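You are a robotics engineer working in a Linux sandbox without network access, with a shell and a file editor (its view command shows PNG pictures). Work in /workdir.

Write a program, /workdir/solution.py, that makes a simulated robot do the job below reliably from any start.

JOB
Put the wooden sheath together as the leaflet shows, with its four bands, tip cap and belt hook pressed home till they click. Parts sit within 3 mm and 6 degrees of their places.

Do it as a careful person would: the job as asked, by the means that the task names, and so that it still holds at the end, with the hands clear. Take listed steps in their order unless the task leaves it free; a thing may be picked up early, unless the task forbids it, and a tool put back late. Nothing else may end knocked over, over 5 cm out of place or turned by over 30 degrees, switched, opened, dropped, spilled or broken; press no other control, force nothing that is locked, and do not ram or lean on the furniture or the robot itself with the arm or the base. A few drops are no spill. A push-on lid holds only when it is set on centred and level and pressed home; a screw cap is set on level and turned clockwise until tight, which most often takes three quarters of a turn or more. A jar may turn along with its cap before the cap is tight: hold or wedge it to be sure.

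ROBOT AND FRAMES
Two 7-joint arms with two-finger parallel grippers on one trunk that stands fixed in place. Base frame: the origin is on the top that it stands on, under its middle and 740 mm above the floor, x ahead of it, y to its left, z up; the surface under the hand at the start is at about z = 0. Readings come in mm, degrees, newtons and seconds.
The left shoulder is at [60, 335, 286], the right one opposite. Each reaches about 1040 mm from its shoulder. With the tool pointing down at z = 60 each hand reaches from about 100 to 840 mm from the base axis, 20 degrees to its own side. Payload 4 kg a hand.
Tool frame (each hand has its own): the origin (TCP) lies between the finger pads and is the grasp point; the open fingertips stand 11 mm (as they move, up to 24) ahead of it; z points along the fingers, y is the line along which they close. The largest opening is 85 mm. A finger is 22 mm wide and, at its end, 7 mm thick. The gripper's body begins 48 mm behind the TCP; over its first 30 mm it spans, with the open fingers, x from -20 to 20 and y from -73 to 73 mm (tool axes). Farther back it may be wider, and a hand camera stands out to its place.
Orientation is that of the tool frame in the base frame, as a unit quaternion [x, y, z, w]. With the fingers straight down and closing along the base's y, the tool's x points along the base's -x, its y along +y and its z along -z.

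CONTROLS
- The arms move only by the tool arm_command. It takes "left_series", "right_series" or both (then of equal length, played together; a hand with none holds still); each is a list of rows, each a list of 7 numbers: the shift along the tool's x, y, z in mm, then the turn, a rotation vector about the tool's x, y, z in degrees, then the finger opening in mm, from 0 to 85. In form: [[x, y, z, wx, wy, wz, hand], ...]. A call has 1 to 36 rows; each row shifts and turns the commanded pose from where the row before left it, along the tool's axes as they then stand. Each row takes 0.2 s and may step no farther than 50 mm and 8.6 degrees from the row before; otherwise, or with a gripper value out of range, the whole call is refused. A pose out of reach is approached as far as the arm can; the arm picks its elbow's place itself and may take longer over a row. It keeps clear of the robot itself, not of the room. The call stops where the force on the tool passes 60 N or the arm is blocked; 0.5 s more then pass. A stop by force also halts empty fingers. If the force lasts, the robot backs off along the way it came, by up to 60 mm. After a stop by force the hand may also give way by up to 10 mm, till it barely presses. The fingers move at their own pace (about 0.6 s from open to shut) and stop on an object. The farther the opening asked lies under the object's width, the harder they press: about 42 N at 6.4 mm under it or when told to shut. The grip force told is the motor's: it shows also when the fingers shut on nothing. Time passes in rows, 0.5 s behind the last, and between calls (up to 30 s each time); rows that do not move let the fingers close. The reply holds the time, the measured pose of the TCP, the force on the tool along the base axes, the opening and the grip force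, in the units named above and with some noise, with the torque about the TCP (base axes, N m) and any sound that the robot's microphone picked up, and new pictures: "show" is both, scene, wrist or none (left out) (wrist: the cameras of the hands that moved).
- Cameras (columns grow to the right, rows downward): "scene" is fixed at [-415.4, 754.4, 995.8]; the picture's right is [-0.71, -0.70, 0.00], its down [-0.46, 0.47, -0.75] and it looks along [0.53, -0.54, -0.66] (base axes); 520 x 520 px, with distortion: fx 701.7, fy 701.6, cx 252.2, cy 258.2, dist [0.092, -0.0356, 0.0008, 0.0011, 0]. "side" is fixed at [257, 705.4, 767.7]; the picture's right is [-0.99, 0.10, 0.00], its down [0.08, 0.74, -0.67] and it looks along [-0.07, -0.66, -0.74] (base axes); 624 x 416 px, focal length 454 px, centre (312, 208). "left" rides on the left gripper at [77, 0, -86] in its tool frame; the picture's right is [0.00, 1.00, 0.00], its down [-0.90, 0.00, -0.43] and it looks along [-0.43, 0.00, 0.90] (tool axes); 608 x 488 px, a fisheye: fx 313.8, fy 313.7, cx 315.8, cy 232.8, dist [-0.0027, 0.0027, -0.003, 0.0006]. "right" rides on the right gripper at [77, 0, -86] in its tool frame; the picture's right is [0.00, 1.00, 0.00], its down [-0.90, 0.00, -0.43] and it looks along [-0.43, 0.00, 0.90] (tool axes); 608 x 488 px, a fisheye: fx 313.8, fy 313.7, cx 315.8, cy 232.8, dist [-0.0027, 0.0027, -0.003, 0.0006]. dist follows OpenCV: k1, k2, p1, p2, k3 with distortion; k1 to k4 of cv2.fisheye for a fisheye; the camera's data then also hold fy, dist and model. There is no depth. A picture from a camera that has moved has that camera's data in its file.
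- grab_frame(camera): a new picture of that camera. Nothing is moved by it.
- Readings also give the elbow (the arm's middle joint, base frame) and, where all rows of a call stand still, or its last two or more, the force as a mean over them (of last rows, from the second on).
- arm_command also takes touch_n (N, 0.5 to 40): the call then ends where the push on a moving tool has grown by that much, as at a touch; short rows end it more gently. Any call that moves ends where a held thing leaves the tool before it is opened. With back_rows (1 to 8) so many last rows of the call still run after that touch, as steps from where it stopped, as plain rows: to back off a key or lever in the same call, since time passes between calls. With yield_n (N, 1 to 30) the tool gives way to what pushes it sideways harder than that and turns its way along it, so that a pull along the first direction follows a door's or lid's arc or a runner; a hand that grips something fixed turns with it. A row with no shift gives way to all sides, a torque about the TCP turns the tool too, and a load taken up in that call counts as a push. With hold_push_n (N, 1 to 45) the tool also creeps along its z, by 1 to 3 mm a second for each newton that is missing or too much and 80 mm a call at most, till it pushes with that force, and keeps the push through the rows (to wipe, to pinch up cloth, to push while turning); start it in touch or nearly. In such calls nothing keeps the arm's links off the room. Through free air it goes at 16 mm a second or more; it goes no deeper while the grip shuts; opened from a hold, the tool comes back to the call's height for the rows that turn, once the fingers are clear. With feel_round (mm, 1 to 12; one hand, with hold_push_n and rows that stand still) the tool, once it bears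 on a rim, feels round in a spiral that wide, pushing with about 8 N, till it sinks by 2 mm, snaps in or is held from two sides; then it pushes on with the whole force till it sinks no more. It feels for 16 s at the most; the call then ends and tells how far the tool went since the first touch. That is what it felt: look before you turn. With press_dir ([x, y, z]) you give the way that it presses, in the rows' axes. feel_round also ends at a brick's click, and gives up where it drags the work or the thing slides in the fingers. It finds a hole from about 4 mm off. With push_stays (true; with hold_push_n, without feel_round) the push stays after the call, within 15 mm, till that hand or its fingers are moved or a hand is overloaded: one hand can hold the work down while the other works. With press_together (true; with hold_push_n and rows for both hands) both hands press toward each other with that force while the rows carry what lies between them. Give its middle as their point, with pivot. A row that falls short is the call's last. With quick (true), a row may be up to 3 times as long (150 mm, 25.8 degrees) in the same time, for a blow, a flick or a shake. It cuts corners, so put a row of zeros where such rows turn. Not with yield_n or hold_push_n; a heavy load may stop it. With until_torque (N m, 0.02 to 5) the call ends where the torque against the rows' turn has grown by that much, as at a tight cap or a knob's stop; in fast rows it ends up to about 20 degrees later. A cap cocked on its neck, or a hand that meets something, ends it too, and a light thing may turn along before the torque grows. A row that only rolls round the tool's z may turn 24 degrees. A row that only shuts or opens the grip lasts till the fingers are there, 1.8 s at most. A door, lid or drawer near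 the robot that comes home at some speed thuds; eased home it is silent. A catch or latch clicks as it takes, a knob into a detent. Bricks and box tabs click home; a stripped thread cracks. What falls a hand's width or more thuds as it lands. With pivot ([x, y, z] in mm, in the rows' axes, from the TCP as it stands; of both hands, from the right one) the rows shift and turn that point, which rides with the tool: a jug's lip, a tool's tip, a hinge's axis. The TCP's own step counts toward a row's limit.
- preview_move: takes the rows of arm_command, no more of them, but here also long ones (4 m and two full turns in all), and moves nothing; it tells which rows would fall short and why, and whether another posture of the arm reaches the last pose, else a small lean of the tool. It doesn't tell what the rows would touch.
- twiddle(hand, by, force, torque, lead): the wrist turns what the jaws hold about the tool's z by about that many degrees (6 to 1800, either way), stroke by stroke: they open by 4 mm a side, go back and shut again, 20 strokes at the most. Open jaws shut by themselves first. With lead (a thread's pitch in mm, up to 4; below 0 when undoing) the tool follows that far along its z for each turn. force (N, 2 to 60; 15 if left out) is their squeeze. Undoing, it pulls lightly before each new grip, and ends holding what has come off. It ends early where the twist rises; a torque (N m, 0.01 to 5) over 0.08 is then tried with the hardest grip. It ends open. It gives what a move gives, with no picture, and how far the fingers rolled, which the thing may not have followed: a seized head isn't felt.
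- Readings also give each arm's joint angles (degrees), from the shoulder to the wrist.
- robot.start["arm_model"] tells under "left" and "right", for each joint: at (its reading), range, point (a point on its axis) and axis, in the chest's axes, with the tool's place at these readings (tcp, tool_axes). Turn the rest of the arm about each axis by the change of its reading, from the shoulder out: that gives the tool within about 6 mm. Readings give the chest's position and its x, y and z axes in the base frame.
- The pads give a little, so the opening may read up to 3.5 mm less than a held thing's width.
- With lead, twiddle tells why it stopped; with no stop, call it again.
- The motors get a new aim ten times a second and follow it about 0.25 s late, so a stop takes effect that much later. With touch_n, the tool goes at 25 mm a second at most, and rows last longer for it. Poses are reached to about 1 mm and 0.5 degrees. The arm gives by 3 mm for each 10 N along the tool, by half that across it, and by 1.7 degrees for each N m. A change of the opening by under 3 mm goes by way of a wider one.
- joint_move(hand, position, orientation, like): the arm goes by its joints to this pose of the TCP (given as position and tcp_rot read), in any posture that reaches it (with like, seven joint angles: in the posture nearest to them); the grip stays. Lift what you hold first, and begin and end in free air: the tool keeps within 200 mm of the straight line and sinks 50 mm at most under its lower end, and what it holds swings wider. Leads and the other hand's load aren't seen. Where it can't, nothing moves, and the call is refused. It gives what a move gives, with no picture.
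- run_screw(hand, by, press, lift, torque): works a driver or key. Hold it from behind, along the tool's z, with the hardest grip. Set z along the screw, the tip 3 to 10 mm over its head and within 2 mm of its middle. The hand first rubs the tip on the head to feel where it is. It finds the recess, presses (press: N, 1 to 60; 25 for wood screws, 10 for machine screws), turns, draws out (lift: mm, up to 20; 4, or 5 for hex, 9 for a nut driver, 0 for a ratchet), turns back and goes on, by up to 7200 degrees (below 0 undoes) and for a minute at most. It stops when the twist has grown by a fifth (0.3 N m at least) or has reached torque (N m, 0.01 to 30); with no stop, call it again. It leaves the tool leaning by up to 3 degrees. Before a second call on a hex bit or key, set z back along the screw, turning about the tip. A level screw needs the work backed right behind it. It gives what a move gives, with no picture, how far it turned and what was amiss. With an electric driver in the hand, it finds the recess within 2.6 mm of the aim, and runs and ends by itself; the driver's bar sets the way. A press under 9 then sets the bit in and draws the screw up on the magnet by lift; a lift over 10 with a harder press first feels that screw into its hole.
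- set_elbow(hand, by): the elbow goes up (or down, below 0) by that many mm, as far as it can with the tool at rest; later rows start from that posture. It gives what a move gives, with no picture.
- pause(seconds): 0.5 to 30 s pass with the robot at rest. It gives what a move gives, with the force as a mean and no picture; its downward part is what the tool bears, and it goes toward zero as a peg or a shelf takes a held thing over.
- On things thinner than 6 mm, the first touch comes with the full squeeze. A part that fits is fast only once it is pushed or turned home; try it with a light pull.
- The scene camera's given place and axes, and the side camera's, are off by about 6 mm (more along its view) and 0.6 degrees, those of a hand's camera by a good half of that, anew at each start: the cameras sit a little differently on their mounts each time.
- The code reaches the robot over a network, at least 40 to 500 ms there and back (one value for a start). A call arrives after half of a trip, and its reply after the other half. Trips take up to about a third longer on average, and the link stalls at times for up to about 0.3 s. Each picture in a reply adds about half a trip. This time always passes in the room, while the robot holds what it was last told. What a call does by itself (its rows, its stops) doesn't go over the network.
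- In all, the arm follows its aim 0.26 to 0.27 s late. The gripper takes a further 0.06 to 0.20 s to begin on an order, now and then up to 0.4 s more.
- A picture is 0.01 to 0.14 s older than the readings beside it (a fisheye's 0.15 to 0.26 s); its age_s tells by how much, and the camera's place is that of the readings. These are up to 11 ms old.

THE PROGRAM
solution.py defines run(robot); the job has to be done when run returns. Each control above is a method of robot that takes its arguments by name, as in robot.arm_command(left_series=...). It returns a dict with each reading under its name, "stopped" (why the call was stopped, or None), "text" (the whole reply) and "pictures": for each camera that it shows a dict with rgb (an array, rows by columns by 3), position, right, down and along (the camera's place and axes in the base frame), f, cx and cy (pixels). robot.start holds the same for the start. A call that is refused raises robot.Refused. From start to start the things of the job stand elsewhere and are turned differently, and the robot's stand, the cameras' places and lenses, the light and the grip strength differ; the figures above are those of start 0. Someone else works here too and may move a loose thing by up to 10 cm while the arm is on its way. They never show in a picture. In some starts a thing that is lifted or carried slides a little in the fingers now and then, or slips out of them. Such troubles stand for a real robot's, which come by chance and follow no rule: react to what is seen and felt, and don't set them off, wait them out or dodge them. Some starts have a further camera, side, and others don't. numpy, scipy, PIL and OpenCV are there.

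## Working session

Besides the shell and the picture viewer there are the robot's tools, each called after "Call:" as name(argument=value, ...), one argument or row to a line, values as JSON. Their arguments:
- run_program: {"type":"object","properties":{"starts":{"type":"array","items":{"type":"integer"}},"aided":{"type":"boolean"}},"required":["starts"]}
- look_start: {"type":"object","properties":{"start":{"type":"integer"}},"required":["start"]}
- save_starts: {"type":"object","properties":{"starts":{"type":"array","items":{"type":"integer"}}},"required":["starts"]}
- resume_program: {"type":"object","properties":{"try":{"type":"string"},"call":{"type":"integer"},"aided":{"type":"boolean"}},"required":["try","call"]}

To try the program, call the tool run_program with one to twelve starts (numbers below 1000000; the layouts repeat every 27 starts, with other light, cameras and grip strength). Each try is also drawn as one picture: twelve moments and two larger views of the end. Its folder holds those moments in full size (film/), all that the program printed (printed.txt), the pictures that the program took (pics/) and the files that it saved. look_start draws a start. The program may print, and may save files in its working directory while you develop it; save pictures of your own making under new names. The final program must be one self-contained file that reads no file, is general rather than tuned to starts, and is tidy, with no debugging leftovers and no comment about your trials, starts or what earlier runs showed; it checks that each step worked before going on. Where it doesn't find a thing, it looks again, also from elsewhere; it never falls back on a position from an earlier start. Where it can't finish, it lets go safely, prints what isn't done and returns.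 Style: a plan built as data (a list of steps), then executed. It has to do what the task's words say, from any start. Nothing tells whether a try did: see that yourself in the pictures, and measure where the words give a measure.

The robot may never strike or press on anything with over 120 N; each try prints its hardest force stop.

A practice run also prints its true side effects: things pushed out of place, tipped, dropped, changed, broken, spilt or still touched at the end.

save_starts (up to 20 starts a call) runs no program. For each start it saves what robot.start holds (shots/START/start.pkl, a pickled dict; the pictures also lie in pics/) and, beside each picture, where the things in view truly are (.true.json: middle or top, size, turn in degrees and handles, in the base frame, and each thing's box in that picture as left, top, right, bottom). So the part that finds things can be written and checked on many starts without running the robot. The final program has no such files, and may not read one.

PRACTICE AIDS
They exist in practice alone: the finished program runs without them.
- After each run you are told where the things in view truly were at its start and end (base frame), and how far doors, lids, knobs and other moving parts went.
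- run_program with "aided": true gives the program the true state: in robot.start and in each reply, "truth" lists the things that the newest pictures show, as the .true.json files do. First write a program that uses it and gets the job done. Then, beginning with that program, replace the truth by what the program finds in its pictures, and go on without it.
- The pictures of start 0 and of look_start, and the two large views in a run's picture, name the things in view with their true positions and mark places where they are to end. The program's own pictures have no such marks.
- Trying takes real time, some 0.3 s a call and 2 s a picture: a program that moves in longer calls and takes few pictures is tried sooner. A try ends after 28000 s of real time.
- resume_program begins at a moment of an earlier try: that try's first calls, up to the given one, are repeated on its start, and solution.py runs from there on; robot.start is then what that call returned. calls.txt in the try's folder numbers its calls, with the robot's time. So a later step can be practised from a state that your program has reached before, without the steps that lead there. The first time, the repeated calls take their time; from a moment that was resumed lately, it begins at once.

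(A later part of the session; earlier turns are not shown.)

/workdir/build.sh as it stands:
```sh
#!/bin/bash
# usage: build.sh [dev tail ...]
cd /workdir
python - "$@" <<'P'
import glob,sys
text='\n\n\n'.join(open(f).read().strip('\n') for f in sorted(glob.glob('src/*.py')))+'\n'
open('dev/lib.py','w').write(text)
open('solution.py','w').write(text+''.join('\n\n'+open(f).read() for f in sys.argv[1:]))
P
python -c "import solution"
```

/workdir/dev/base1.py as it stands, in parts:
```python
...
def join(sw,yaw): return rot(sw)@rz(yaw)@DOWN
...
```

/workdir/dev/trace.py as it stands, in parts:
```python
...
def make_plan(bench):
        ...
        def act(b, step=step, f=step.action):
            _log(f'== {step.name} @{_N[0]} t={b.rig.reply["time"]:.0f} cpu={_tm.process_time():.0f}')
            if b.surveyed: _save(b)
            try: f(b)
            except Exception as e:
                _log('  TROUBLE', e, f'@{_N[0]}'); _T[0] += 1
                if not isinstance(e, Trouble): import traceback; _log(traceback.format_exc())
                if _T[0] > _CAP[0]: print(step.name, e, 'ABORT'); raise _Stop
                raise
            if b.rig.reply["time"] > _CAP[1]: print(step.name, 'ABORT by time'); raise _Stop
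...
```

Call:
run_program(
  starts=[127,129,130,131,116,117,119,123,134,14,124,109],
)

```text
start 127: the program ran to its end; ended at 1125 s after 762 calls; force stops 0; side effects: none; picture: runs/037_start127/film.png
truly, at the start (base frame, mm): sheath back middle [227.0, 26.0, 6.0], turned -105.0 degrees; carved sheath front middle [323.0, 28.0, 9.0], turned -92.0 degrees; sheath peg middle [385.0, 10.0, 8.0], turned 92.0 degrees; sheath peg middle [200.0, 367.0, 8.0], turned -92.0 degrees; sheath peg middle [379.0, 261.0, 8.0], turned 58.0 degrees; sheath peg middle [143.0, 7.0, 8.0], turned 41.0 degrees; brass band middle [377.0, -340.0, 16.0], turned 72.0 degrees; brass band middle [213.0, -195.0, 15.0], turned -100.0 degrees; brass band middle [240.0, -331.0, 14.0], turned -64.0 degrees; brass band middle [295.0, -285.0, 13.0], turned -127.0 degrees; brass tip cap middle [380.0, -413.0, 12.0], turned 62.0 degrees; belt hook middle [143.0, 222.0, 14.0], turned 57.0 degrees; sheath leaflet middle [548.0, -59.0, 133.0], turned -92.0 degrees
truly, at the end (base frame, mm): sheath back middle [227.0, 26.0, 6.0], turned -105.0 degrees; carved sheath front middle [323.0, 28.0, 9.0], turned -92.0 degrees; sheath peg middle [385.0, 10.0, 8.0], turned 92.0 degrees; sheath peg middle [200.0, 367.0, 8.0], turned -92.0 degrees; sheath peg middle [379.0, 261.0, 8.0], turned 58.0 degrees; sheath peg middle [143.0, 7.0, 8.0], turned 41.0 degrees; brass band middle [377.0, -340.0, 16.0], turned 72.0 degrees; brass band middle [213.0, -195.0, 15.0], turned -100.0 degrees; brass band middle [240.0, -331.0, 14.0], turned -64.0 degrees; brass band middle [295.0, -285.0, 13.0], turned -127.0 degrees; brass tip cap middle [380.0, -413.0, 12.0], turned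 62.0 degrees; belt hook middle [143.0, 222.0, 14.0], turned 57.0 degrees; sheath leaflet middle [548.0, -59.0, 133.0], turned -92.0 degrees
look the table over: 'function' object is not iterable
look the table over: 'function' object is not iterable
look the table over: 'function' object is not iterable
look the table over: 'function' object is not iterable
look the table over: 'function' object is not iterable
look the table over: 'function' object is not iterable
look the table over: 'function' object is not iterable
look the table over: 'function' object is not iterable
look the table over: 'function' object is not iterable
look the table over: 'function' object is not iterable
Not done: look the table over, have the front at hand, put peg 1 in, put peg 2 in, put peg 3 in, put peg 4 in, lay the front on the pegs, slide band 1 on, square the halves with band 1, press band 1 home, slide band 2 on, press band 2 home, slide band 3 on, press band 3 home, slide band 4 on, press band 4 home, slide tip cap on, press tip cap home, put the belt hook in, press the belt hook home, check the finished sheath
cpu 28 heard

start 129: the program ran to its end; ended at 1155 s after 759 calls; force stops 0; side effects: none; picture: runs/037_start129/film.png
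truly, at the start (base frame, mm): sheath back middle [225.0, 3.0, 6.0], turned -105.0 degrees; carved sheath front middle [341.0, -28.0, 9.0], turned -84.0 degrees; sheath peg middle [216.0, -42.0, 19.0], turned 131.0 degrees; sheath peg middle [179.0, 359.0, 8.0], turned 143.0 degrees; sheath peg middle [266.0, 235.0, 8.0], turned 1.0 degrees; sheath peg middle [214.0, 40.0, 19.0], turned -159.0 degrees; brass band middle [325.0, -299.0, 16.0], turned 89.0 degrees; brass band middle [160.0, -200.0, 15.0], turned -82.0 degrees; brass band middle [230.0, -353.0, 14.0], turned -120.0 degrees; brass band middle [242.0, -229.0, 13.0], turned -113.0 degrees; brass tip cap middle [138.0, -253.0, 12.0], turned 90.0 degrees; belt hook middle [117.0, -40.0, 14.0], turned -37.0 degrees; sheath leaflet middle [545.0, 103.0, 133.0], turned -80.0 degrees
truly, at the end (base frame, mm): sheath back middle [225.0, 3.0, 6.0], turned -105.0 degrees; carved sheath front middle [341.0, -28.0, 9.0], turned -84.0 degrees; sheath peg middle [216.0, -42.0, 19.0], turned 131.0 degrees; sheath peg middle [179.0, 359.0, 8.0], turned 143.0 degrees; sheath peg middle [266.0, 235.0, 8.0], turned 1.0 degrees; sheath peg middle [214.0, 40.0, 19.0], turned -159.0 degrees; brass band middle [325.0, -299.0, 16.0], turned 89.0 degrees; brass band middle [160.0, -200.0, 15.0], turned -82.0 degrees; brass band middle [230.0, -353.0, 14.0], turned -120.0 degrees; brass band middle [242.0, -229.0, 13.0], turned -113.0 degrees; brass tip cap middle [138.0, -253.0, 12.0], turned 90.0 degrees; belt hook middle [117.0, -40.0, 14.0], turned -37.0 degrees; sheath leaflet middle [545.0, 103.0, 133.0], turned -80.0 degrees
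look the table over: 'function' object is not iterable
look the table over: 'function' object is not iterable
look the table over: 'function' object is not iterable
look the table over: 'function' object is not iterable
look the table over: 'function' object is not iterable
look the table over: 'function' object is not iterable
look the table over: 'function' object is not iterable
look the table over: 'function' object is not iterable
look the table over: 'function' object is not iterable
look the table over: 'function' object is not iterable
Not done: look the table over, have the front at hand, put peg 1 in, put peg 2 in, put peg 3 in, put peg 4 in, lay the front on the pegs, slide band 1 on, square the halves with band 1, press band 1 home, slide band 2 on, press band 2 home, slide band 3 on, press band 3 home, slide band 4 on, press band 4 home, slide tip cap on, press tip cap home, put the belt hook in, press the belt hook home, check the finished sheath
cpu 28 heard

start 130: the program ran to its end; ended at 1176 s after 759 calls; force stops 0; side effects: none; picture: runs/037_start130/film.png
truly, at the start (base frame, mm): sheath back middle [227.0, 76.0, 6.0], turned -102.0 degrees; carved sheath front middle [336.0, 66.0, 9.0], turned -90.0 degrees; sheath peg middle [111.0, 70.0, 8.0], turned -148.0 degrees; sheath peg middle [208.0, 107.0, 19.0], turned -180.0 degrees; sheath peg middle [163.0, 142.0, 8.0], turned -153.0 degrees; sheath peg middle [397.0, 122.0, 8.0], turned -161.0 degrees; brass band middle [435.0, -249.0, 16.0], turned 106.0 degrees; brass band middle [225.0, -141.0, 15.0], turned -129.0 degrees; brass band middle [263.0, -247.0, 14.0], turned -83.0 degrees; brass band middle [293.0, -202.0, 13.0], turned -121.0 degrees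; brass tip cap middle [255.0, -346.0, 12.0], turned 121.0 degrees; belt hook middle [418.0, 361.0, 14.0], turned 65.0 degrees; sheath leaflet middle [542.0, 12.0, 133.0], turned -82.0 degrees
truly, at the end (base frame, mm): sheath back middle [227.0, 76.0, 6.0], turned -102.0 degrees; carved sheath front middle [336.0, 66.0, 9.0], turned -90.0 degrees; sheath peg middle [111.0, 70.0, 8.0], turned -148.0 degrees; sheath peg middle [208.0, 107.0, 19.0], turned -180.0 degrees; sheath peg middle [163.0, 142.0, 8.0], turned -153.0 degrees; sheath peg middle [397.0, 122.0, 8.0], turned -161.0 degrees; brass band middle [435.0, -249.0, 16.0], turned 106.0 degrees; brass band middle [225.0, -141.0, 15.0], turned -129.0 degrees; brass band middle [263.0, -247.0, 14.0], turned -83.0 degrees; brass band middle [293.0, -202.0, 13.0], turned -121.0 degrees; brass tip cap middle [255.0, -346.0, 12.0], turned 121.0 degrees; belt hook middle [418.0, 361.0, 14.0], turned 65.0 degrees; sheath leaflet middle [542.0, 12.0, 133.0], turned -82.0 degrees
look the table over: 'function' object is not iterable
look the table over: 'function' object is not iterable
look the table over: 'function' object is not iterable
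look the table over: 'function' object is not iterable
look the table over: 'function' object is not iterable
look the table over: 'function' object is not iterable
look the table over: 'function' object is not iterable
look the table over: 'function' object is not iterable
look the table over: 'function' object is not iterable
look the table over: 'function' object is not iterable
Not done: look the table over, have the front at hand, put peg 1 in, put peg 2 in, put peg 3 in, put peg 4 in, lay the front on the pegs, slide band 1 on, square the halves with band 1, press band 1 home, slide band 2 on, press band 2 home, slide band 3 on, press band 3 home, slide band 4 on, press band 4 home, slide tip cap on, press tip cap home, put the belt hook in, press the belt hook home, check the finished sheath
cpu 28 heard

start 131: the program ran to its end; ended at 1116 s after 756 calls; force stops 0; side effects: none; picture: runs/037_start131/film.png
truly, at the start (base frame, mm): sheath back middle [245.0, 113.0, 6.0], turned -99.0 degrees; carved sheath front middle [361.0, 75.0, 9.0], turned -91.0 degrees; sheath peg middle [315.0, 316.0, 8.0], turned -40.0 degrees; sheath peg middle [214.0, 177.0, 19.0], turned 3.0 degrees; sheath peg middle [237.0, 449.0, 8.0], turned 161.0 degrees; sheath peg middle [111.0, 114.0, 8.0], turned -72.0 degrees; brass band middle [392.0, -204.0, 16.0], turned 115.0 degrees; brass band middle [157.0, -43.0, 15.0], turned -68.0 degrees; brass band middle [122.0, -112.0, 14.0], turned -110.0 degrees; brass band middle [415.0, -121.0, 13.0], turned -137.0 degrees; brass tip cap middle [190.0, -269.0, 12.0], turned 89.0 degrees; belt hook middle [162.0, 282.0, 14.0], turned -57.0 degrees; sheath leaflet middle [561.0, 140.0, 133.0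], turned -92.0 degrees
truly, at the end (base frame, mm): sheath back middle [245.0, 113.0, 6.0], turned -99.0 degrees; carved sheath front middle [361.0, 75.0, 9.0], turned -91.0 degrees; sheath peg middle [315.0, 316.0, 8.0], turned -40.0 degrees; sheath peg middle [214.0, 177.0, 19.0], turned 3.0 degrees; sheath peg middle [237.0, 449.0, 8.0], turned 161.0 degrees; sheath peg middle [111.0, 114.0, 8.0], turned -72.0 degrees; brass band middle [392.0, -204.0, 16.0], turned 115.0 degrees; brass band middle [157.0, -43.0, 15.0], turned -68.0 degrees; brass band middle [122.0, -112.0, 14.0], turned -110.0 degrees; brass band middle [415.0, -121.0, 13.0], turned -137.0 degrees; brass tip cap middle [190.0, -269.0, 12.0], turned 89.0 degrees; belt hook middle [162.0, 282.0, 14.0], turned -57.0 degrees; sheath leaflet middle [561.0, 140.0, 133.0], turned -92.0 degrees
look the table over: 'function' object is not iterable
look the table over: 'function' object is not iterable
look the table over: 'function' object is not iterable
look the table over: 'function' object is not iterable
look the table over: 'function' object is not iterable
look the table over: 'function' object is not iterable
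look the table over: 'function' object is not iterable
look the table over: 'function' object is not iterable
look the table over: 'function' object is not iterable
look the table over: 'function' object is not iterable
Not done: look the table over, have the front at hand, put peg 1 in, put peg 2 in, put peg 3 in, put peg 4 in, lay the front on the pegs, slide band 1 on, square the halves with band 1, press band 1 home, slide band 2 on, press band 2 home, slide band 3 on, press band 3 home, slide band 4 on, press band 4 home, slide tip cap on, press tip cap home, put the belt hook in, press the belt hook home, check the finished sheath
cpu 28 heard

start 116: the program ran to its end; ended at 1087 s after 927 calls; force stops 0; side effects: none; picture: runs/037_start116/film.png
truly, at the start (base frame, mm): sheath back middle [353.0, -66.0, 6.0], turned -14.0 degrees; carved sheath front middle [388.0, 35.0, 9.0], turned -2.0 degrees; sheath peg middle [193.0, 54.0, 8.0], turned 1.0 degrees; sheath peg middle [253.0, -163.0, 8.0], turned 171.0 degrees; sheath peg middle [161.0, -46.0, 8.0], turned 168.0 degrees; sheath peg middle [389.0, -183.0, 8.0], turned -6.0 degrees; brass band middle [734.0, 76.0, 16.0], turned -139.0 degrees; brass band middle [643.0, -175.0, 15.0], turned 16.0 degrees; brass band middle [726.0, -205.0, 14.0], turned -3.0 degrees; brass band middle [619.0, 19.0, 13.0], turned -17.0 degrees; brass tip cap middle [836.0, 5.0, 12.0], turned 154.0 degrees; belt hook middle [57.0, -117.0, 14.0], turned 17.0 degrees; sheath leaflet middle [425.0, 251.0, 133.0], turned 16.0 degrees
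truly, at the end (base frame, mm): sheath back middle [353.0, -66.0, 6.0], turned -14.0 degrees; carved sheath front middle [388.0, 35.0, 9.0], turned -2.0 degrees; sheath peg middle [193.0, 54.0, 8.0], turned 1.0 degrees; sheath peg middle [253.0, -163.0, 8.0], turned 171.0 degrees; sheath peg middle [161.0, -46.0, 8.0], turned 168.0 degrees; sheath peg middle [389.0, -183.0, 8.0], turned -6.0 degrees; brass band middle [734.0, 76.0, 16.0], turned -139.0 degrees; brass band middle [643.0, -175.0, 15.0], turned 16.0 degrees; brass band middle [726.0, -205.0, 14.0], turned -3.0 degrees; brass band middle [619.0, 19.0, 13.0], turned -17.0 degrees; brass tip cap middle [836.0, 5.0, 12.0], turned 154.0 degrees; belt hook middle [57.0, -117.0, 14.0], turned 17.0 degrees; sheath leaflet middle [425.0, 251.0, 133.0], turned 16.0 degrees
look the table over: 'function' object is not iterable
look the table over: 'function' object is not iterable
look the table over: 'function' object is not iterable
look the table over: 'function' object is not iterable
look the table over: 'function' object is not iterable
look the table over: 'function' object is not iterable
look the table over: 'function' object is not iterable
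look the table over: 'function' object is not iterable
look the table over: 'function' object is not iterable
look the table over: 'function' object is not iterable
Not done: look the table over, have the front at hand, put peg 1 in, put peg 2 in, put peg 3 in, put peg 4 in, lay the front on the pegs, slide band 1 on, square the halves with band 1, press band 1 home, slide band 2 on, press band 2 home, slide band 3 on, press band 3 home, slide band 4 on, press band 4 home, slide tip cap on, press tip cap home, put the belt hook in, press the belt hook home, check the finished sheath
cpu 31 heard

start 117: the program ran to its end; ended at 1310 s after 975 calls; force stops 0; side effects: none; picture: runs/037_start117/film.png
truly, at the start (base frame, mm): sheath back middle [612.0, 138.0, 6.0], turned 145.0 degrees; carved sheath front middle [675.0, -45.0, 9.0], turned 171.0 degrees; sheath peg middle [728.0, 67.0, 3.0], turned 113.0 degrees; sheath peg middle [851.0, 142.0, 8.0], turned 92.0 degrees; sheath peg middle [725.0, 98.0, 19.0], turned -16.0 degrees; sheath peg middle [870.0, -111.0, 8.0], turned -124.0 degrees; brass band middle [259.0, -19.0, 16.0], turned -7.0 degrees; brass band middle [401.0, 49.0, 15.0], turned 162.0 degrees; brass band middle [264.0, 80.0, 14.0], turned -158.0 degrees; brass band middle [374.0, -81.0, 13.0], turned 145.0 degrees; brass tip cap middle [177.0, 141.0, 12.0], turned -14.0 degrees; belt hook middle [770.0, 276.0, 14.0], turned 2.0 degrees; sheath leaflet middle [614.0, -245.0, 133.0], turned 180.0 degrees
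truly, at the end (base frame, mm): sheath back middle [612.0, 138.0, 6.0], turned 145.0 degrees; carved sheath front middle [675.0, -45.0, 9.0], turned 171.0 degrees; sheath peg middle [728.0, 67.0, 3.0], turned 113.0 degrees; sheath peg middle [851.0, 142.0, 8.0], turned 92.0 degrees; sheath peg middle [725.0, 98.0, 19.0], turned -16.0 degrees; sheath peg middle [870.0, -111.0, 8.0], turned -124.0 degrees; brass band middle [259.0, -19.0, 16.0], turned -7.0 degrees; brass band middle [401.0, 49.0, 15.0], turned 162.0 degrees; brass band middle [264.0, 80.0, 14.0], turned -158.0 degrees; brass band middle [374.0, -81.0, 13.0], turned 145.0 degrees; brass tip cap middle [177.0, 141.0, 12.0], turned -14.0 degrees; belt hook middle [770.0, 276.0, 14.0], turned 2.0 degrees; sheath leaflet middle [614.0, -245.0, 133.0], turned 180.0 degrees
look the table over: 'function' object is not iterable
look the table over: 'function' object is not iterable
look the table over: 'function' object is not iterable
look the table over: 'function' object is not iterable
look the table over: 'function' object is not iterable
look the table over: 'function' object is not iterable
look the table over: 'function' object is not iterable
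look the table over: 'function' object is not iterable
look the table over: 'function' object is not iterable
look the table over: 'function' object is not iterable
Not done: look the table over, have the front at hand, put peg 1 in, put peg 2 in, put peg 3 in, put peg 4 in, lay the front on the pegs, slide band 1 on, square the halves with band 1, press band 1 home, slide band 2 on, press band 2 home, slide band 3 on, press band 3 home, slide band 4 on, press band 4 home, slide tip cap on, press tip cap home, put the belt hook in, press the belt hook home, check the finished sheath
cpu 39 heard

start 119: the program ran to its end; ended at 1137 s after 924 calls; force stops 0; side effects: none; picture: runs/037_start119/film.png
truly, at the start (base frame, mm): sheath back middle [360.0, -88.0, 6.0], turned -18.0 degrees; carved sheath front middle [385.0, 38.0, 9.0], turned -2.0 degrees; sheath peg middle [96.0, 65.0, 8.0], turned 170.0 degrees; sheath peg middle [205.0, -63.0, 19.0], turned 15.0 degrees; sheath peg middle [367.0, -181.0, 8.0], turned -95.0 degrees; sheath peg middle [358.0, -147.0, 8.0], turned 98.0 degrees; brass band middle [739.0, 43.0, 16.0], turned -159.0 degrees; brass band middle [581.0, -185.0, 15.0], turned -17.0 degrees; brass band middle [640.0, -208.0, 14.0], turned -24.0 degrees; brass band middle [587.0, -51.0, 13.0], turned -79.0 degrees; brass tip cap middle [774.0, -42.0, 12.0], turned 156.0 degrees; belt hook middle [350.0, -242.0, 14.0], turned -68.0 degrees; sheath leaflet middle [501.0, 223.0, 133.0], turned -8.0 degrees
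truly, at the end (base frame, mm): sheath back middle [360.0, -88.0, 6.0], turned -18.0 degrees; carved sheath front middle [385.0, 38.0, 9.0], turned -2.0 degrees; sheath peg middle [96.0, 65.0, 8.0], turned 170.0 degrees; sheath peg middle [205.0, -63.0, 19.0], turned 15.0 degrees; sheath peg middle [367.0, -181.0, 8.0], turned -95.0 degrees; sheath peg middle [358.0, -147.0, 8.0], turned 98.0 degrees; brass band middle [739.0, 43.0, 16.0], turned -159.0 degrees; brass band middle [581.0, -185.0, 15.0], turned -17.0 degrees; brass band middle [640.0, -208.0, 14.0], turned -24.0 degrees; brass band middle [587.0, -51.0, 13.0], turned -79.0 degrees; brass tip cap middle [774.0, -42.0, 12.0], turned 156.0 degrees; belt hook middle [350.0, -242.0, 14.0], turned -68.0 degrees; sheath leaflet middle [501.0, 223.0, 133.0], turned -8.0 degrees
look the table over: 'function' object is not iterable
look the table over: 'function' object is not iterable
look the table over: 'function' object is not iterable
look the table over: 'function' object is not iterable
look the table over: 'function' object is not iterable
look the table over: 'function' object is not iterable
look the table over: 'function' object is not iterable
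look the table over: 'function' object is not iterable
look the table over: 'function' object is not iterable
look the table over: 'function' object is not iterable
Not done: look the table over, have the front at hand, put peg 1 in, put peg 2 in, put peg 3 in, put peg 4 in, lay the front on the pegs, slide band 1 on, square the halves with band 1, press band 1 home, slide band 2 on, press band 2 home, slide band 3 on, press band 3 home, slide band 4 on, press band 4 home, slide tip cap on, press tip cap home, put the belt hook in, press the belt hook home, check the finished sheath
cpu 29 heard

start 123: the program ran to its end; ended at 948 s after 758 calls; force stops 0; side effects: none; picture: runs/037_start123/film.png
truly, at the start (base frame, mm): sheath back middle [245.0, -7.0, 6.0], turned -102.0 degrees; carved sheath front middle [347.0, -89.0, 9.0], turned -92.0 degrees; sheath peg middle [139.0, 4.0, 8.0], turned -169.0 degrees; sheath peg middle [380.0, 196.0, 8.0], turned 11.0 degrees; sheath peg middle [117.0, 269.0, 8.0], turned -90.0 degrees; sheath peg middle [410.0, -93.0, 8.0], turned 80.0 degrees; brass band middle [393.0, -383.0, 16.0], turned 130.0 degrees; brass band middle [191.0, -258.0, 15.0], turned -78.0 degrees; brass band middle [150.0, -383.0, 14.0], turned -109.0 degrees; brass band middle [261.0, -237.0, 13.0], turned -148.0 degrees; brass tip cap middle [137.0, -481.0, 12.0], turned 106.0 degrees; belt hook middle [60.0, 85.0, 14.0], turned -149.0 degrees; sheath leaflet middle [567.0, 13.0, 133.0], turned -80.0 degrees
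truly, at the end (base frame, mm): sheath back middle [245.0, -7.0, 6.0], turned -102.0 degrees; carved sheath front middle [347.0, -89.0, 9.0], turned -92.0 degrees; sheath peg middle [139.0, 4.0, 8.0], turned -169.0 degrees; sheath peg middle [380.0, 196.0, 8.0], turned 11.0 degrees; sheath peg middle [117.0, 269.0, 8.0], turned -90.0 degrees; sheath peg middle [410.0, -93.0, 8.0], turned 80.0 degrees; brass band middle [393.0, -383.0, 16.0], turned 130.0 degrees; brass band middle [191.0, -258.0, 15.0], turned -78.0 degrees; brass band middle [150.0, -383.0, 14.0], turned -109.0 degrees; brass band middle [261.0, -237.0, 13.0], turned -148.0 degrees; brass tip cap middle [137.0, -481.0, 12.0], turned 106.0 degrees; belt hook middle [60.0, 85.0, 14.0], turned -149.0 degrees; sheath leaflet middle [567.0, 13.0, 133.0], turned -80.0 degrees
look the table over: 'function' object is not iterable
look the table over: 'function' object is not iterable
look the table over: 'function' object is not iterable
look the table over: 'function' object is not iterable
look the table over: 'function' object is not iterable
look the table over: 'function' object is not iterable
look the table over: 'function' object is not iterable
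look the table over: 'function' object is not iterable
look the table over: 'function' object is not iterable
look the table over: 'function' object is not iterable
Not done: look the table over, have the front at hand, put peg 1 in, put peg 2 in, put peg 3 in, put peg 4 in, lay the front on the pegs, slide band 1 on, square the halves with band 1, press band 1 home, slide band 2 on, press band 2 home, slide band 3 on, press band 3 home, slide band 4 on, press band 4 home, slide tip cap on, press tip cap home, put the belt hook in, press the belt hook home, check the finished sheath
cpu 28 heard

start 134: the program ran to its end; ended at 1243 s after 990 calls; force stops 0; side effects: none; picture: runs/037_start134/film.png
truly, at the start (base frame, mm): sheath back middle [626.0, 72.0, 6.0], turned 169.0 degrees; carved sheath front middle [558.0, -63.0, 9.0], turned -168.0 degrees; sheath peg middle [715.0, 220.0, 8.0], turned -117.0 degrees; sheath peg middle [650.0, 143.0, 8.0], turned 136.0 degrees; sheath peg middle [684.0, 101.0, 19.0], turned 130.0 degrees; sheath peg middle [666.0, 216.0, 8.0], turned 58.0 degrees; brass band middle [293.0, -21.0, 16.0], turned 10.0 degrees; brass band middle [334.0, 104.0, 15.0], turned -167.0 degrees; brass band middle [263.0, 153.0, 14.0], turned 162.0 degrees; brass band middle [330.0, 38.0, 13.0], turned 133.0 degrees; brass tip cap middle [291.0, -97.0, 12.0], turned -35.0 degrees; belt hook middle [811.0, -26.0, 14.0], turned -4.0 degrees; sheath leaflet middle [593.0, -270.0, 133.0], turned 179.0 degrees
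truly, at the end (base frame, mm): sheath back middle [626.0, 72.0, 6.0], turned 169.0 degrees; carved sheath front middle [558.0, -63.0, 9.0], turned -168.0 degrees; sheath peg middle [715.0, 220.0, 8.0], turned -117.0 degrees; sheath peg middle [650.0, 143.0, 8.0], turned 136.0 degrees; sheath peg middle [684.0, 101.0, 19.0], turned 130.0 degrees; sheath peg middle [666.0, 216.0, 8.0], turned 58.0 degrees; brass band middle [293.0, -21.0, 16.0], turned 10.0 degrees; brass band middle [334.0, 104.0, 15.0], turned -167.0 degrees; brass band middle [263.0, 153.0, 14.0], turned 162.0 degrees; brass band middle [330.0, 38.0, 13.0], turned 133.0 degrees; brass tip cap middle [291.0, -97.0, 12.0], turned -35.0 degrees; belt hook middle [811.0, -26.0, 14.0], turned -4.0 degrees; sheath leaflet middle [593.0, -270.0, 133.0], turned 179.0 degrees
look the table over: 'function' object is not iterable
look the table over: 'function' object is not iterable
look the table over: 'function' object is not iterable
look the table over: 'function' object is not iterable
look the table over: 'function' object is not iterable
look the table over: 'function' object is not iterable
look the table over: 'function' object is not iterable
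look the table over: 'function' object is not iterable
look the table over: 'function' object is not iterable
look the table over: 'function' object is not iterable
Not done: look the table over, have the front at hand, put peg 1 in, put peg 2 in, put peg 3 in, put peg 4 in, lay the front on the pegs, slide band 1 on, square the halves with band 1, press band 1 home, slide band 2 on, press band 2 home, slide band 3 on, press band 3 home, slide band 4 on, press band 4 home, slide tip cap on, press tip cap home, put the belt hook in, press the belt hook home, check the finished sheath
cpu 39 heard

start 14: the program ran to its end; ended at 1235 s after 989 calls; force stops 0; side effects: none; picture: runs/037_start14/film.png
truly, at the start (base frame, mm): sheath back middle [656.0, 57.0, 6.0], turned 178.0 degrees; carved sheath front middle [582.0, -66.0, 9.0], turned 179.0 degrees; sheath peg middle [556.0, 170.0, 8.0], turned 132.0 degrees; sheath peg middle [663.0, 85.0, 19.0], turned -133.0 degrees; sheath peg middle [916.0, 201.0, 8.0], turned 106.0 degrees; sheath peg middle [890.0, 107.0, 8.0], turned 22.0 degrees; brass band middle [409.0, 58.0, 16.0], turned 25.0 degrees; brass band middle [365.0, 179.0, 15.0], turned -172.0 degrees; brass band middle [276.0, 39.0, 14.0], turned 151.0 degrees; brass band middle [361.0, -81.0, 13.0], turned 132.0 degrees; brass tip cap middle [156.0, 95.0, 12.0], turned -28.0 degrees; belt hook middle [939.0, -61.0, 14.0], turned 131.0 degrees; sheath leaflet middle [577.0, -243.0, 133.0], turned 176.0 degrees
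truly, at the end (base frame, mm): sheath back middle [656.0, 57.0, 6.0], turned 178.0 degrees; carved sheath front middle [582.0, -66.0, 9.0], turned 179.0 degrees; sheath peg middle [556.0, 170.0, 8.0], turned 132.0 degrees; sheath peg middle [663.0, 85.0, 19.0], turned -133.0 degrees; sheath peg middle [916.0, 201.0, 8.0], turned 106.0 degrees; sheath peg middle [890.0, 107.0, 8.0], turned 22.0 degrees; brass band middle [409.0, 58.0, 16.0], turned 25.0 degrees; brass band middle [365.0, 179.0, 15.0], turned -172.0 degrees; brass band middle [276.0, 39.0, 14.0], turned 151.0 degrees; brass band middle [361.0, -81.0, 13.0], turned 132.0 degrees; brass tip cap middle [156.0, 95.0, 12.0], turned -28.0 degrees; belt hook middle [939.0, -61.0, 14.0], turned 131.0 degrees; sheath leaflet middle [577.0, -243.0, 133.0], turned 176.0 degrees
look the table over: 'function' object is not iterable
look the table over: 'function' object is not iterable
look the table over: 'function' object is not iterable
look the table over: 'function' object is not iterable
look the table over: 'function' object is not iterable
look the table over: 'function' object is not iterable
look the table over: 'function' object is not iterable
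look the table over: 'function' object is not iterable
look the table over: 'function' object is not iterable
look the table over: 'function' object is not iterable
Not done: look the table over, have the front at hand, put peg 1 in, put peg 2 in, put peg 3 in, put peg 4 in, lay the front on the pegs, slide band 1 on, square the halves with band 1, press band 1 home, slide band 2 on, press band 2 home, slide band 3 on, press band 3 home, slide band 4 on, press band 4 home, slide tip cap on, press tip cap home, put the belt hook in, press the belt hook home, check the finished sheath
cpu 40 heard

start 124: the program ran to its end; ended at 1289 s after 988 calls; force stops 0; side effects: none; picture: runs/037_start124/film.png
truly, at the start (base frame, mm): sheath back middle [673.0, 76.0, 6.0], turned 166.0 degrees; carved sheath front middle [571.0, -46.0, 9.0], turned 175.0 degrees; sheath peg middle [943.0, 36.0, 8.0], turned 115.0 degrees; sheath peg middle [624.0, 84.0, 19.0], turned 176.0 degrees; sheath peg middle [885.0, -177.0, 8.0], turned 107.0 degrees; sheath peg middle [714.0, 77.0, 19.0], turned -157.0 degrees; brass band middle [278.0, 5.0, 16.0], turned 36.0 degrees; brass band middle [343.0, 62.0, 15.0], turned 166.0 degrees; brass band middle [345.0, 166.0, 14.0], turned 149.0 degrees; brass band middle [348.0, -68.0, 13.0], turned 142.0 degrees; brass tip cap middle [191.0, 160.0, 12.0], turned -32.0 degrees; belt hook middle [608.0, 37.0, 14.0], turned 164.0 degrees; sheath leaflet middle [510.0, -237.0, 133.0], turned 177.0 degrees
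truly, at the end (base frame, mm): sheath back middle [673.0, 76.0, 6.0], turned 166.0 degrees; carved sheath front middle [571.0, -46.0, 9.0], turned 175.0 degrees; sheath peg middle [943.0, 36.0, 8.0], turned 115.0 degrees; sheath peg middle [624.0, 84.0, 19.0], turned 176.0 degrees; sheath peg middle [885.0, -177.0, 8.0], turned 107.0 degrees; sheath peg middle [714.0, 77.0, 19.0], turned -157.0 degrees; brass band middle [278.0, 5.0, 16.0], turned 36.0 degrees; brass band middle [343.0, 62.0, 15.0], turned 166.0 degrees; brass band middle [345.0, 166.0, 14.0], turned 149.0 degrees; brass band middle [348.0, -68.0, 13.0], turned 142.0 degrees; brass tip cap middle [191.0, 160.0, 12.0], turned -32.0 degrees; belt hook middle [608.0, 37.0, 14.0], turned 164.0 degrees; sheath leaflet middle [510.0, -237.0, 133.0], turned 177.0 degrees
look the table over: 'function' object is not iterable
look the table over: 'function' object is not iterable
look the table over: 'function' object is not iterable
look the table over: 'function' object is not iterable
look the table over: 'function' object is not iterable
look the table over: 'function' object is not iterable
look the table over: 'function' object is not iterable
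look the table over: 'function' object is not iterable
look the table over: 'function' object is not iterable
look the table over: 'function' object is not iterable
Not done: look the table over, have the front at hand, put peg 1 in, put peg 2 in, put peg 3 in, put peg 4 in, lay the front on the pegs, slide band 1 on, square the halves with band 1, press band 1 home, slide band 2 on, press band 2 home, slide band 3 on, press band 3 home, slide band 4 on, press band 4 home, slide tip cap on, press tip cap home, put the belt hook in, press the belt hook home, check the finished sheath
cpu 40 heard

start 109: the program ran to its end; ended at 1196 s after 985 calls; force stops 0; side effects: none; picture: runs/037_start109/film.png
truly, at the start (base frame, mm): sheath back middle [626.0, 72.0, 6.0], turned 165.0 degrees; carved sheath front middle [580.0, -32.0, 9.0], turned 175.0 degrees; sheath peg middle [825.0, 47.0, 8.0], turned -152.0 degrees; sheath peg middle [617.0, 131.0, 8.0], turned -155.0 degrees; sheath peg middle [843.0, -71.0, 8.0], turned 103.0 degrees; sheath peg middle [801.0, 271.0, 8.0], turned -99.0 degrees; brass band middle [313.0, -83.0, 16.0], turned 13.0 degrees; brass band middle [389.0, 159.0, 15.0], turned -160.0 degrees; brass band middle [278.0, 33.0, 14.0], turned 173.0 degrees; brass band middle [386.0, 59.0, 13.0], turned 126.0 degrees; brass tip cap middle [170.0, 109.0, 12.0], turned 25.0 degrees; belt hook middle [693.0, 246.0, 14.0], turned -134.0 degrees; sheath leaflet middle [733.0, -240.0, 133.0], turned -170.0 degrees
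truly, at the end (base frame, mm): sheath back middle [626.0, 72.0, 6.0], turned 165.0 degrees; carved sheath front middle [580.0, -32.0, 9.0], turned 175.0 degrees; sheath peg middle [825.0, 47.0, 8.0], turned -152.0 degrees; sheath peg middle [617.0, 131.0, 8.0], turned -155.0 degrees; sheath peg middle [843.0, -71.0, 8.0], turned 103.0 degrees; sheath peg middle [801.0, 271.0, 8.0], turned -99.0 degrees; brass band middle [313.0, -83.0, 16.0], turned 13.0 degrees; brass band middle [389.0, 159.0, 15.0], turned -160.0 degrees; brass band middle [278.0, 33.0, 14.0], turned 173.0 degrees; brass band middle [386.0, 59.0, 13.0], turned 126.0 degrees; brass tip cap middle [170.0, 109.0, 12.0], turned 25.0 degrees; belt hook middle [693.0, 246.0, 14.0], turned -134.0 degrees; sheath leaflet middle [733.0, -240.0, 133.0], turned -170.0 degrees
look the table over: 'function' object is not iterable
look the table over: 'function' object is not iterable
look the table over: 'function' object is not iterable
look the table over: 'function' object is not iterable
look the table over: 'function' object is not iterable
look the table over: 'function' object is not iterable
look the table over: 'function' object is not iterable
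look the table over: 'function' object is not iterable
look the table over: 'function' object is not iterable
look the table over: 'function' object is not iterable
Not done: look the table over, have the front at hand, put peg 1 in, put peg 2 in, put peg 3 in, put peg 4 in, lay the front on the pegs, slide band 1 on, square the halves with band 1, press band 1 home, slide band 2 on, press band 2 home, slide band 3 on, press band 3 home, slide band 4 on, press band 4 home, slide tip cap on, press tip cap home, put the belt hook in, press the belt hook home, check the finished sheath
cpu 38 heard
```

```bash
cd /workdir; sed -n 1,30p runs/037_start127/trace.txt | cut -c1-200; grep -o "^def [a-z_]*\|^[A-Z_]* =" dev/lib.py | sort | uniq -d; diff -r dev/src_036 src | grep "^[<>]" | wc -l; diff runs/036_start14/solution.py <(python - <<'P'
import glob
print('\n\n\n'.join(open(f).read().strip('\n') for f in sorted(glob.glob('dev/src_036/*.py'))))
P
) | head -30 | cut -c1-200
```

```text
== find the leaflet @0 t=0 cpu=1
== look the table over @0 t=0 cpu=1
    calibrate left 6 164 [-1.6  1.9 -2.7] [-0.4 -3.9 -2.5]
    calibrate right 6 209 [ 2.8 -1.5  3.8] [ 0.4 -0.0 -2.2]
    fit#0 survey leaflet support 0.78 d [-2.1 -1.3  0.0] [-0.0  0.0 -1.5] at [523.4 -57.4 132.5] -92.16   TROUBLE 'function' object is not iterable @78
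Traceback (most recent call last):
  File "solution.py", line 2487, in act
    try: f(b)
         ~^^^
  File "solution.py", line 1427, in survey
    pose, support = fit(LEAFLET, bench.leaflet.pose, views, reaches=(8, 5, 3))
                    ~~~^^^^^^^^^^^^^^^^^^^^^^^^^^^^^^^^^^^^^^^^^^^^^^^^^^^^^^^
  File "solution.py", line 2434, in fit
    t = min(T, key=lambda t: norm(np.array(t['centre']) - placed(out[0], shape.middle))); _log('T', np.array(t['centre']).astype(int), int(t['yaw']), t['tilt'], end='')
TypeError: 'function' object is not iterable

  free_hands @78 
== look the table over @82 t=131 cpu=4
    calibrate left 6 166 [-1.5  0.0 -0.1] [ 0.2  3.7 -0.1]
    calibrate right 6 212 [-0.1 -0.4  0.1] [-0.6  0.3  0.2]
    fit#0 survey leaflet support 0.84 d [-1.4 -1.7  0.0] [-0.0  0.0 -1.4] at [523.0 -58.0 132.5] -92.11   TROUBLE 'function' object is not iterable @153
Traceback (most recent call last):
  File "solution.py", line 2487, in act
    try: f(b)
         ~^^^
  File "solution.py", line 1427, in survey
    pose, support = fit(LEAFLET, bench.leaflet.pose, views, reaches=(8, 5, 3))
                    ~~~^^^^^^^^^^^^^^^^^^^^^^^^^^^^^^^^^^^^^^^^^^^^^^^^^^^^^^^
  File "solution.py", line 2434, in fit
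    t = min(T, key=lambda t: norm(np.array(t['centre']) - placed(out[0], shape.middle))); _log('T', np.array(t['centre']).astype(int), int(t['yaw']), t['tilt'], end='')
142
2319,2452d2318
< 
< 
< import pickle as _pk, time as _tm, os as _os, sys as _sys
< from PIL import Image as _Im
< np.set_printoptions(suppress=True, linewidth=200, precision=1, floatmode='fixed')
< _LOG = open('trace.txt', 'w'); _N = [0]; _V = [0]; _B = [None]; _FITS = []; _RESUME = None; _PICS = {}; _HEARD = []; _VIEWS = []
< _T = [0]; _CAP = [9, 2300]
< class _Stop(BaseException): pass
< def _log(*a, **k): print(*a, file=_LOG, flush=True, **k)
< class _Rec:
<     def __init__(s, r): s.r = r; s.start = r.start; s.Refused = r.Refused
<     def __getattr__(s, n):
<         f = getattr(s.r, n)
<         def g(**kw):
<             out = f(**kw); _N[0] += 1
<             if n == 'arm_command':
<                 how = {k: v for k, v in kw.items() if 'series' not in k}
<                 extra = [l.replace('the force on the tool changed by as much as was asked', 'force').replace('stopped in ', '').split('; the commanded')[0][:200] for l in out['text'].split('\n') if 
<                 for h in ('left', 'right'):
<                     if h + '_series' in kw and (how or extra or _V[0]):
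<                         _log('     ', _N[0], h[0], np.array(out[h + '_position']), 'F', np.array(out.get(h + '_mean force', out[h + '_force'])), 'T', (100 * np.array(out[h + '_ft_torque'])).round().
<             elif n == 'preview_move' and 'short' in out['text']: _log('      preview', re.sub(r'row \d+(, \d+)+|would fall short|\(1 is at the shoulder\)', '', out['text'])[:110].replace('\n', ' '),
<             elif n == 'joint_move': _log('  JOINT MOVE', kw['hand'], _B[0].hands[int('right' == kw['hand'])].reading('joint angles'), '->', np.array(out[kw['hand'] + '_joint angles']), f'@{_N[0]}')
<             if n == 'grab_frame': _PICS[id(out['pictures'][kw['camera']]['rgb'])] = _N[0]
<             _HEARD.extend(f'{w.strip()}@{_N[0]}' for w in re.findall(r'heard:(.*)', out['text']))
<             if out.get('truth'): s.truth = out['truth']
<             return out
<         return g
< def _wrap(name, tell=lambda *a, **k: ''):
```

```bash
cd /workdir; sed -i 's/s.Refused = r.Refused$/s.Refused = r.Refused; s.truth = None/' dev/trace.py; sed -i "s/if not isinstance(e, Trouble): import traceback; _log(traceback.format_exc())/if not isinstance(e, Trouble): import traceback; _log(traceback.format_exc()); _T[0] += 4/" dev/trace.py; grep -n "s.truth = None\|_T\[0\] += 4" dev/trace.py | cut -c1-120; ./build.sh dev/trace.py; rm -rf runs/037_*/pics runs/037_*/film; df -h /workdir | tail -1; grep -h calibrate runs/037_*/trace.txt | awk '{print $4}' | sort -n | head -20 | tr '\n' ' '
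```

```text
9:    def __init__(s, r): s.r = r; s.start = r.start; s.Refused = r.Refused; s.truth = None
108:                if not isinstance(e, Trouble): import traceback; _log(traceback.format_exc()); _T[0] += 4
/dev/vda        252G  3.4G   78G   5% /
98 100 112 115 119 120 121 133 133 135 140 140 142 143 144 145 146 147 147 147 
```

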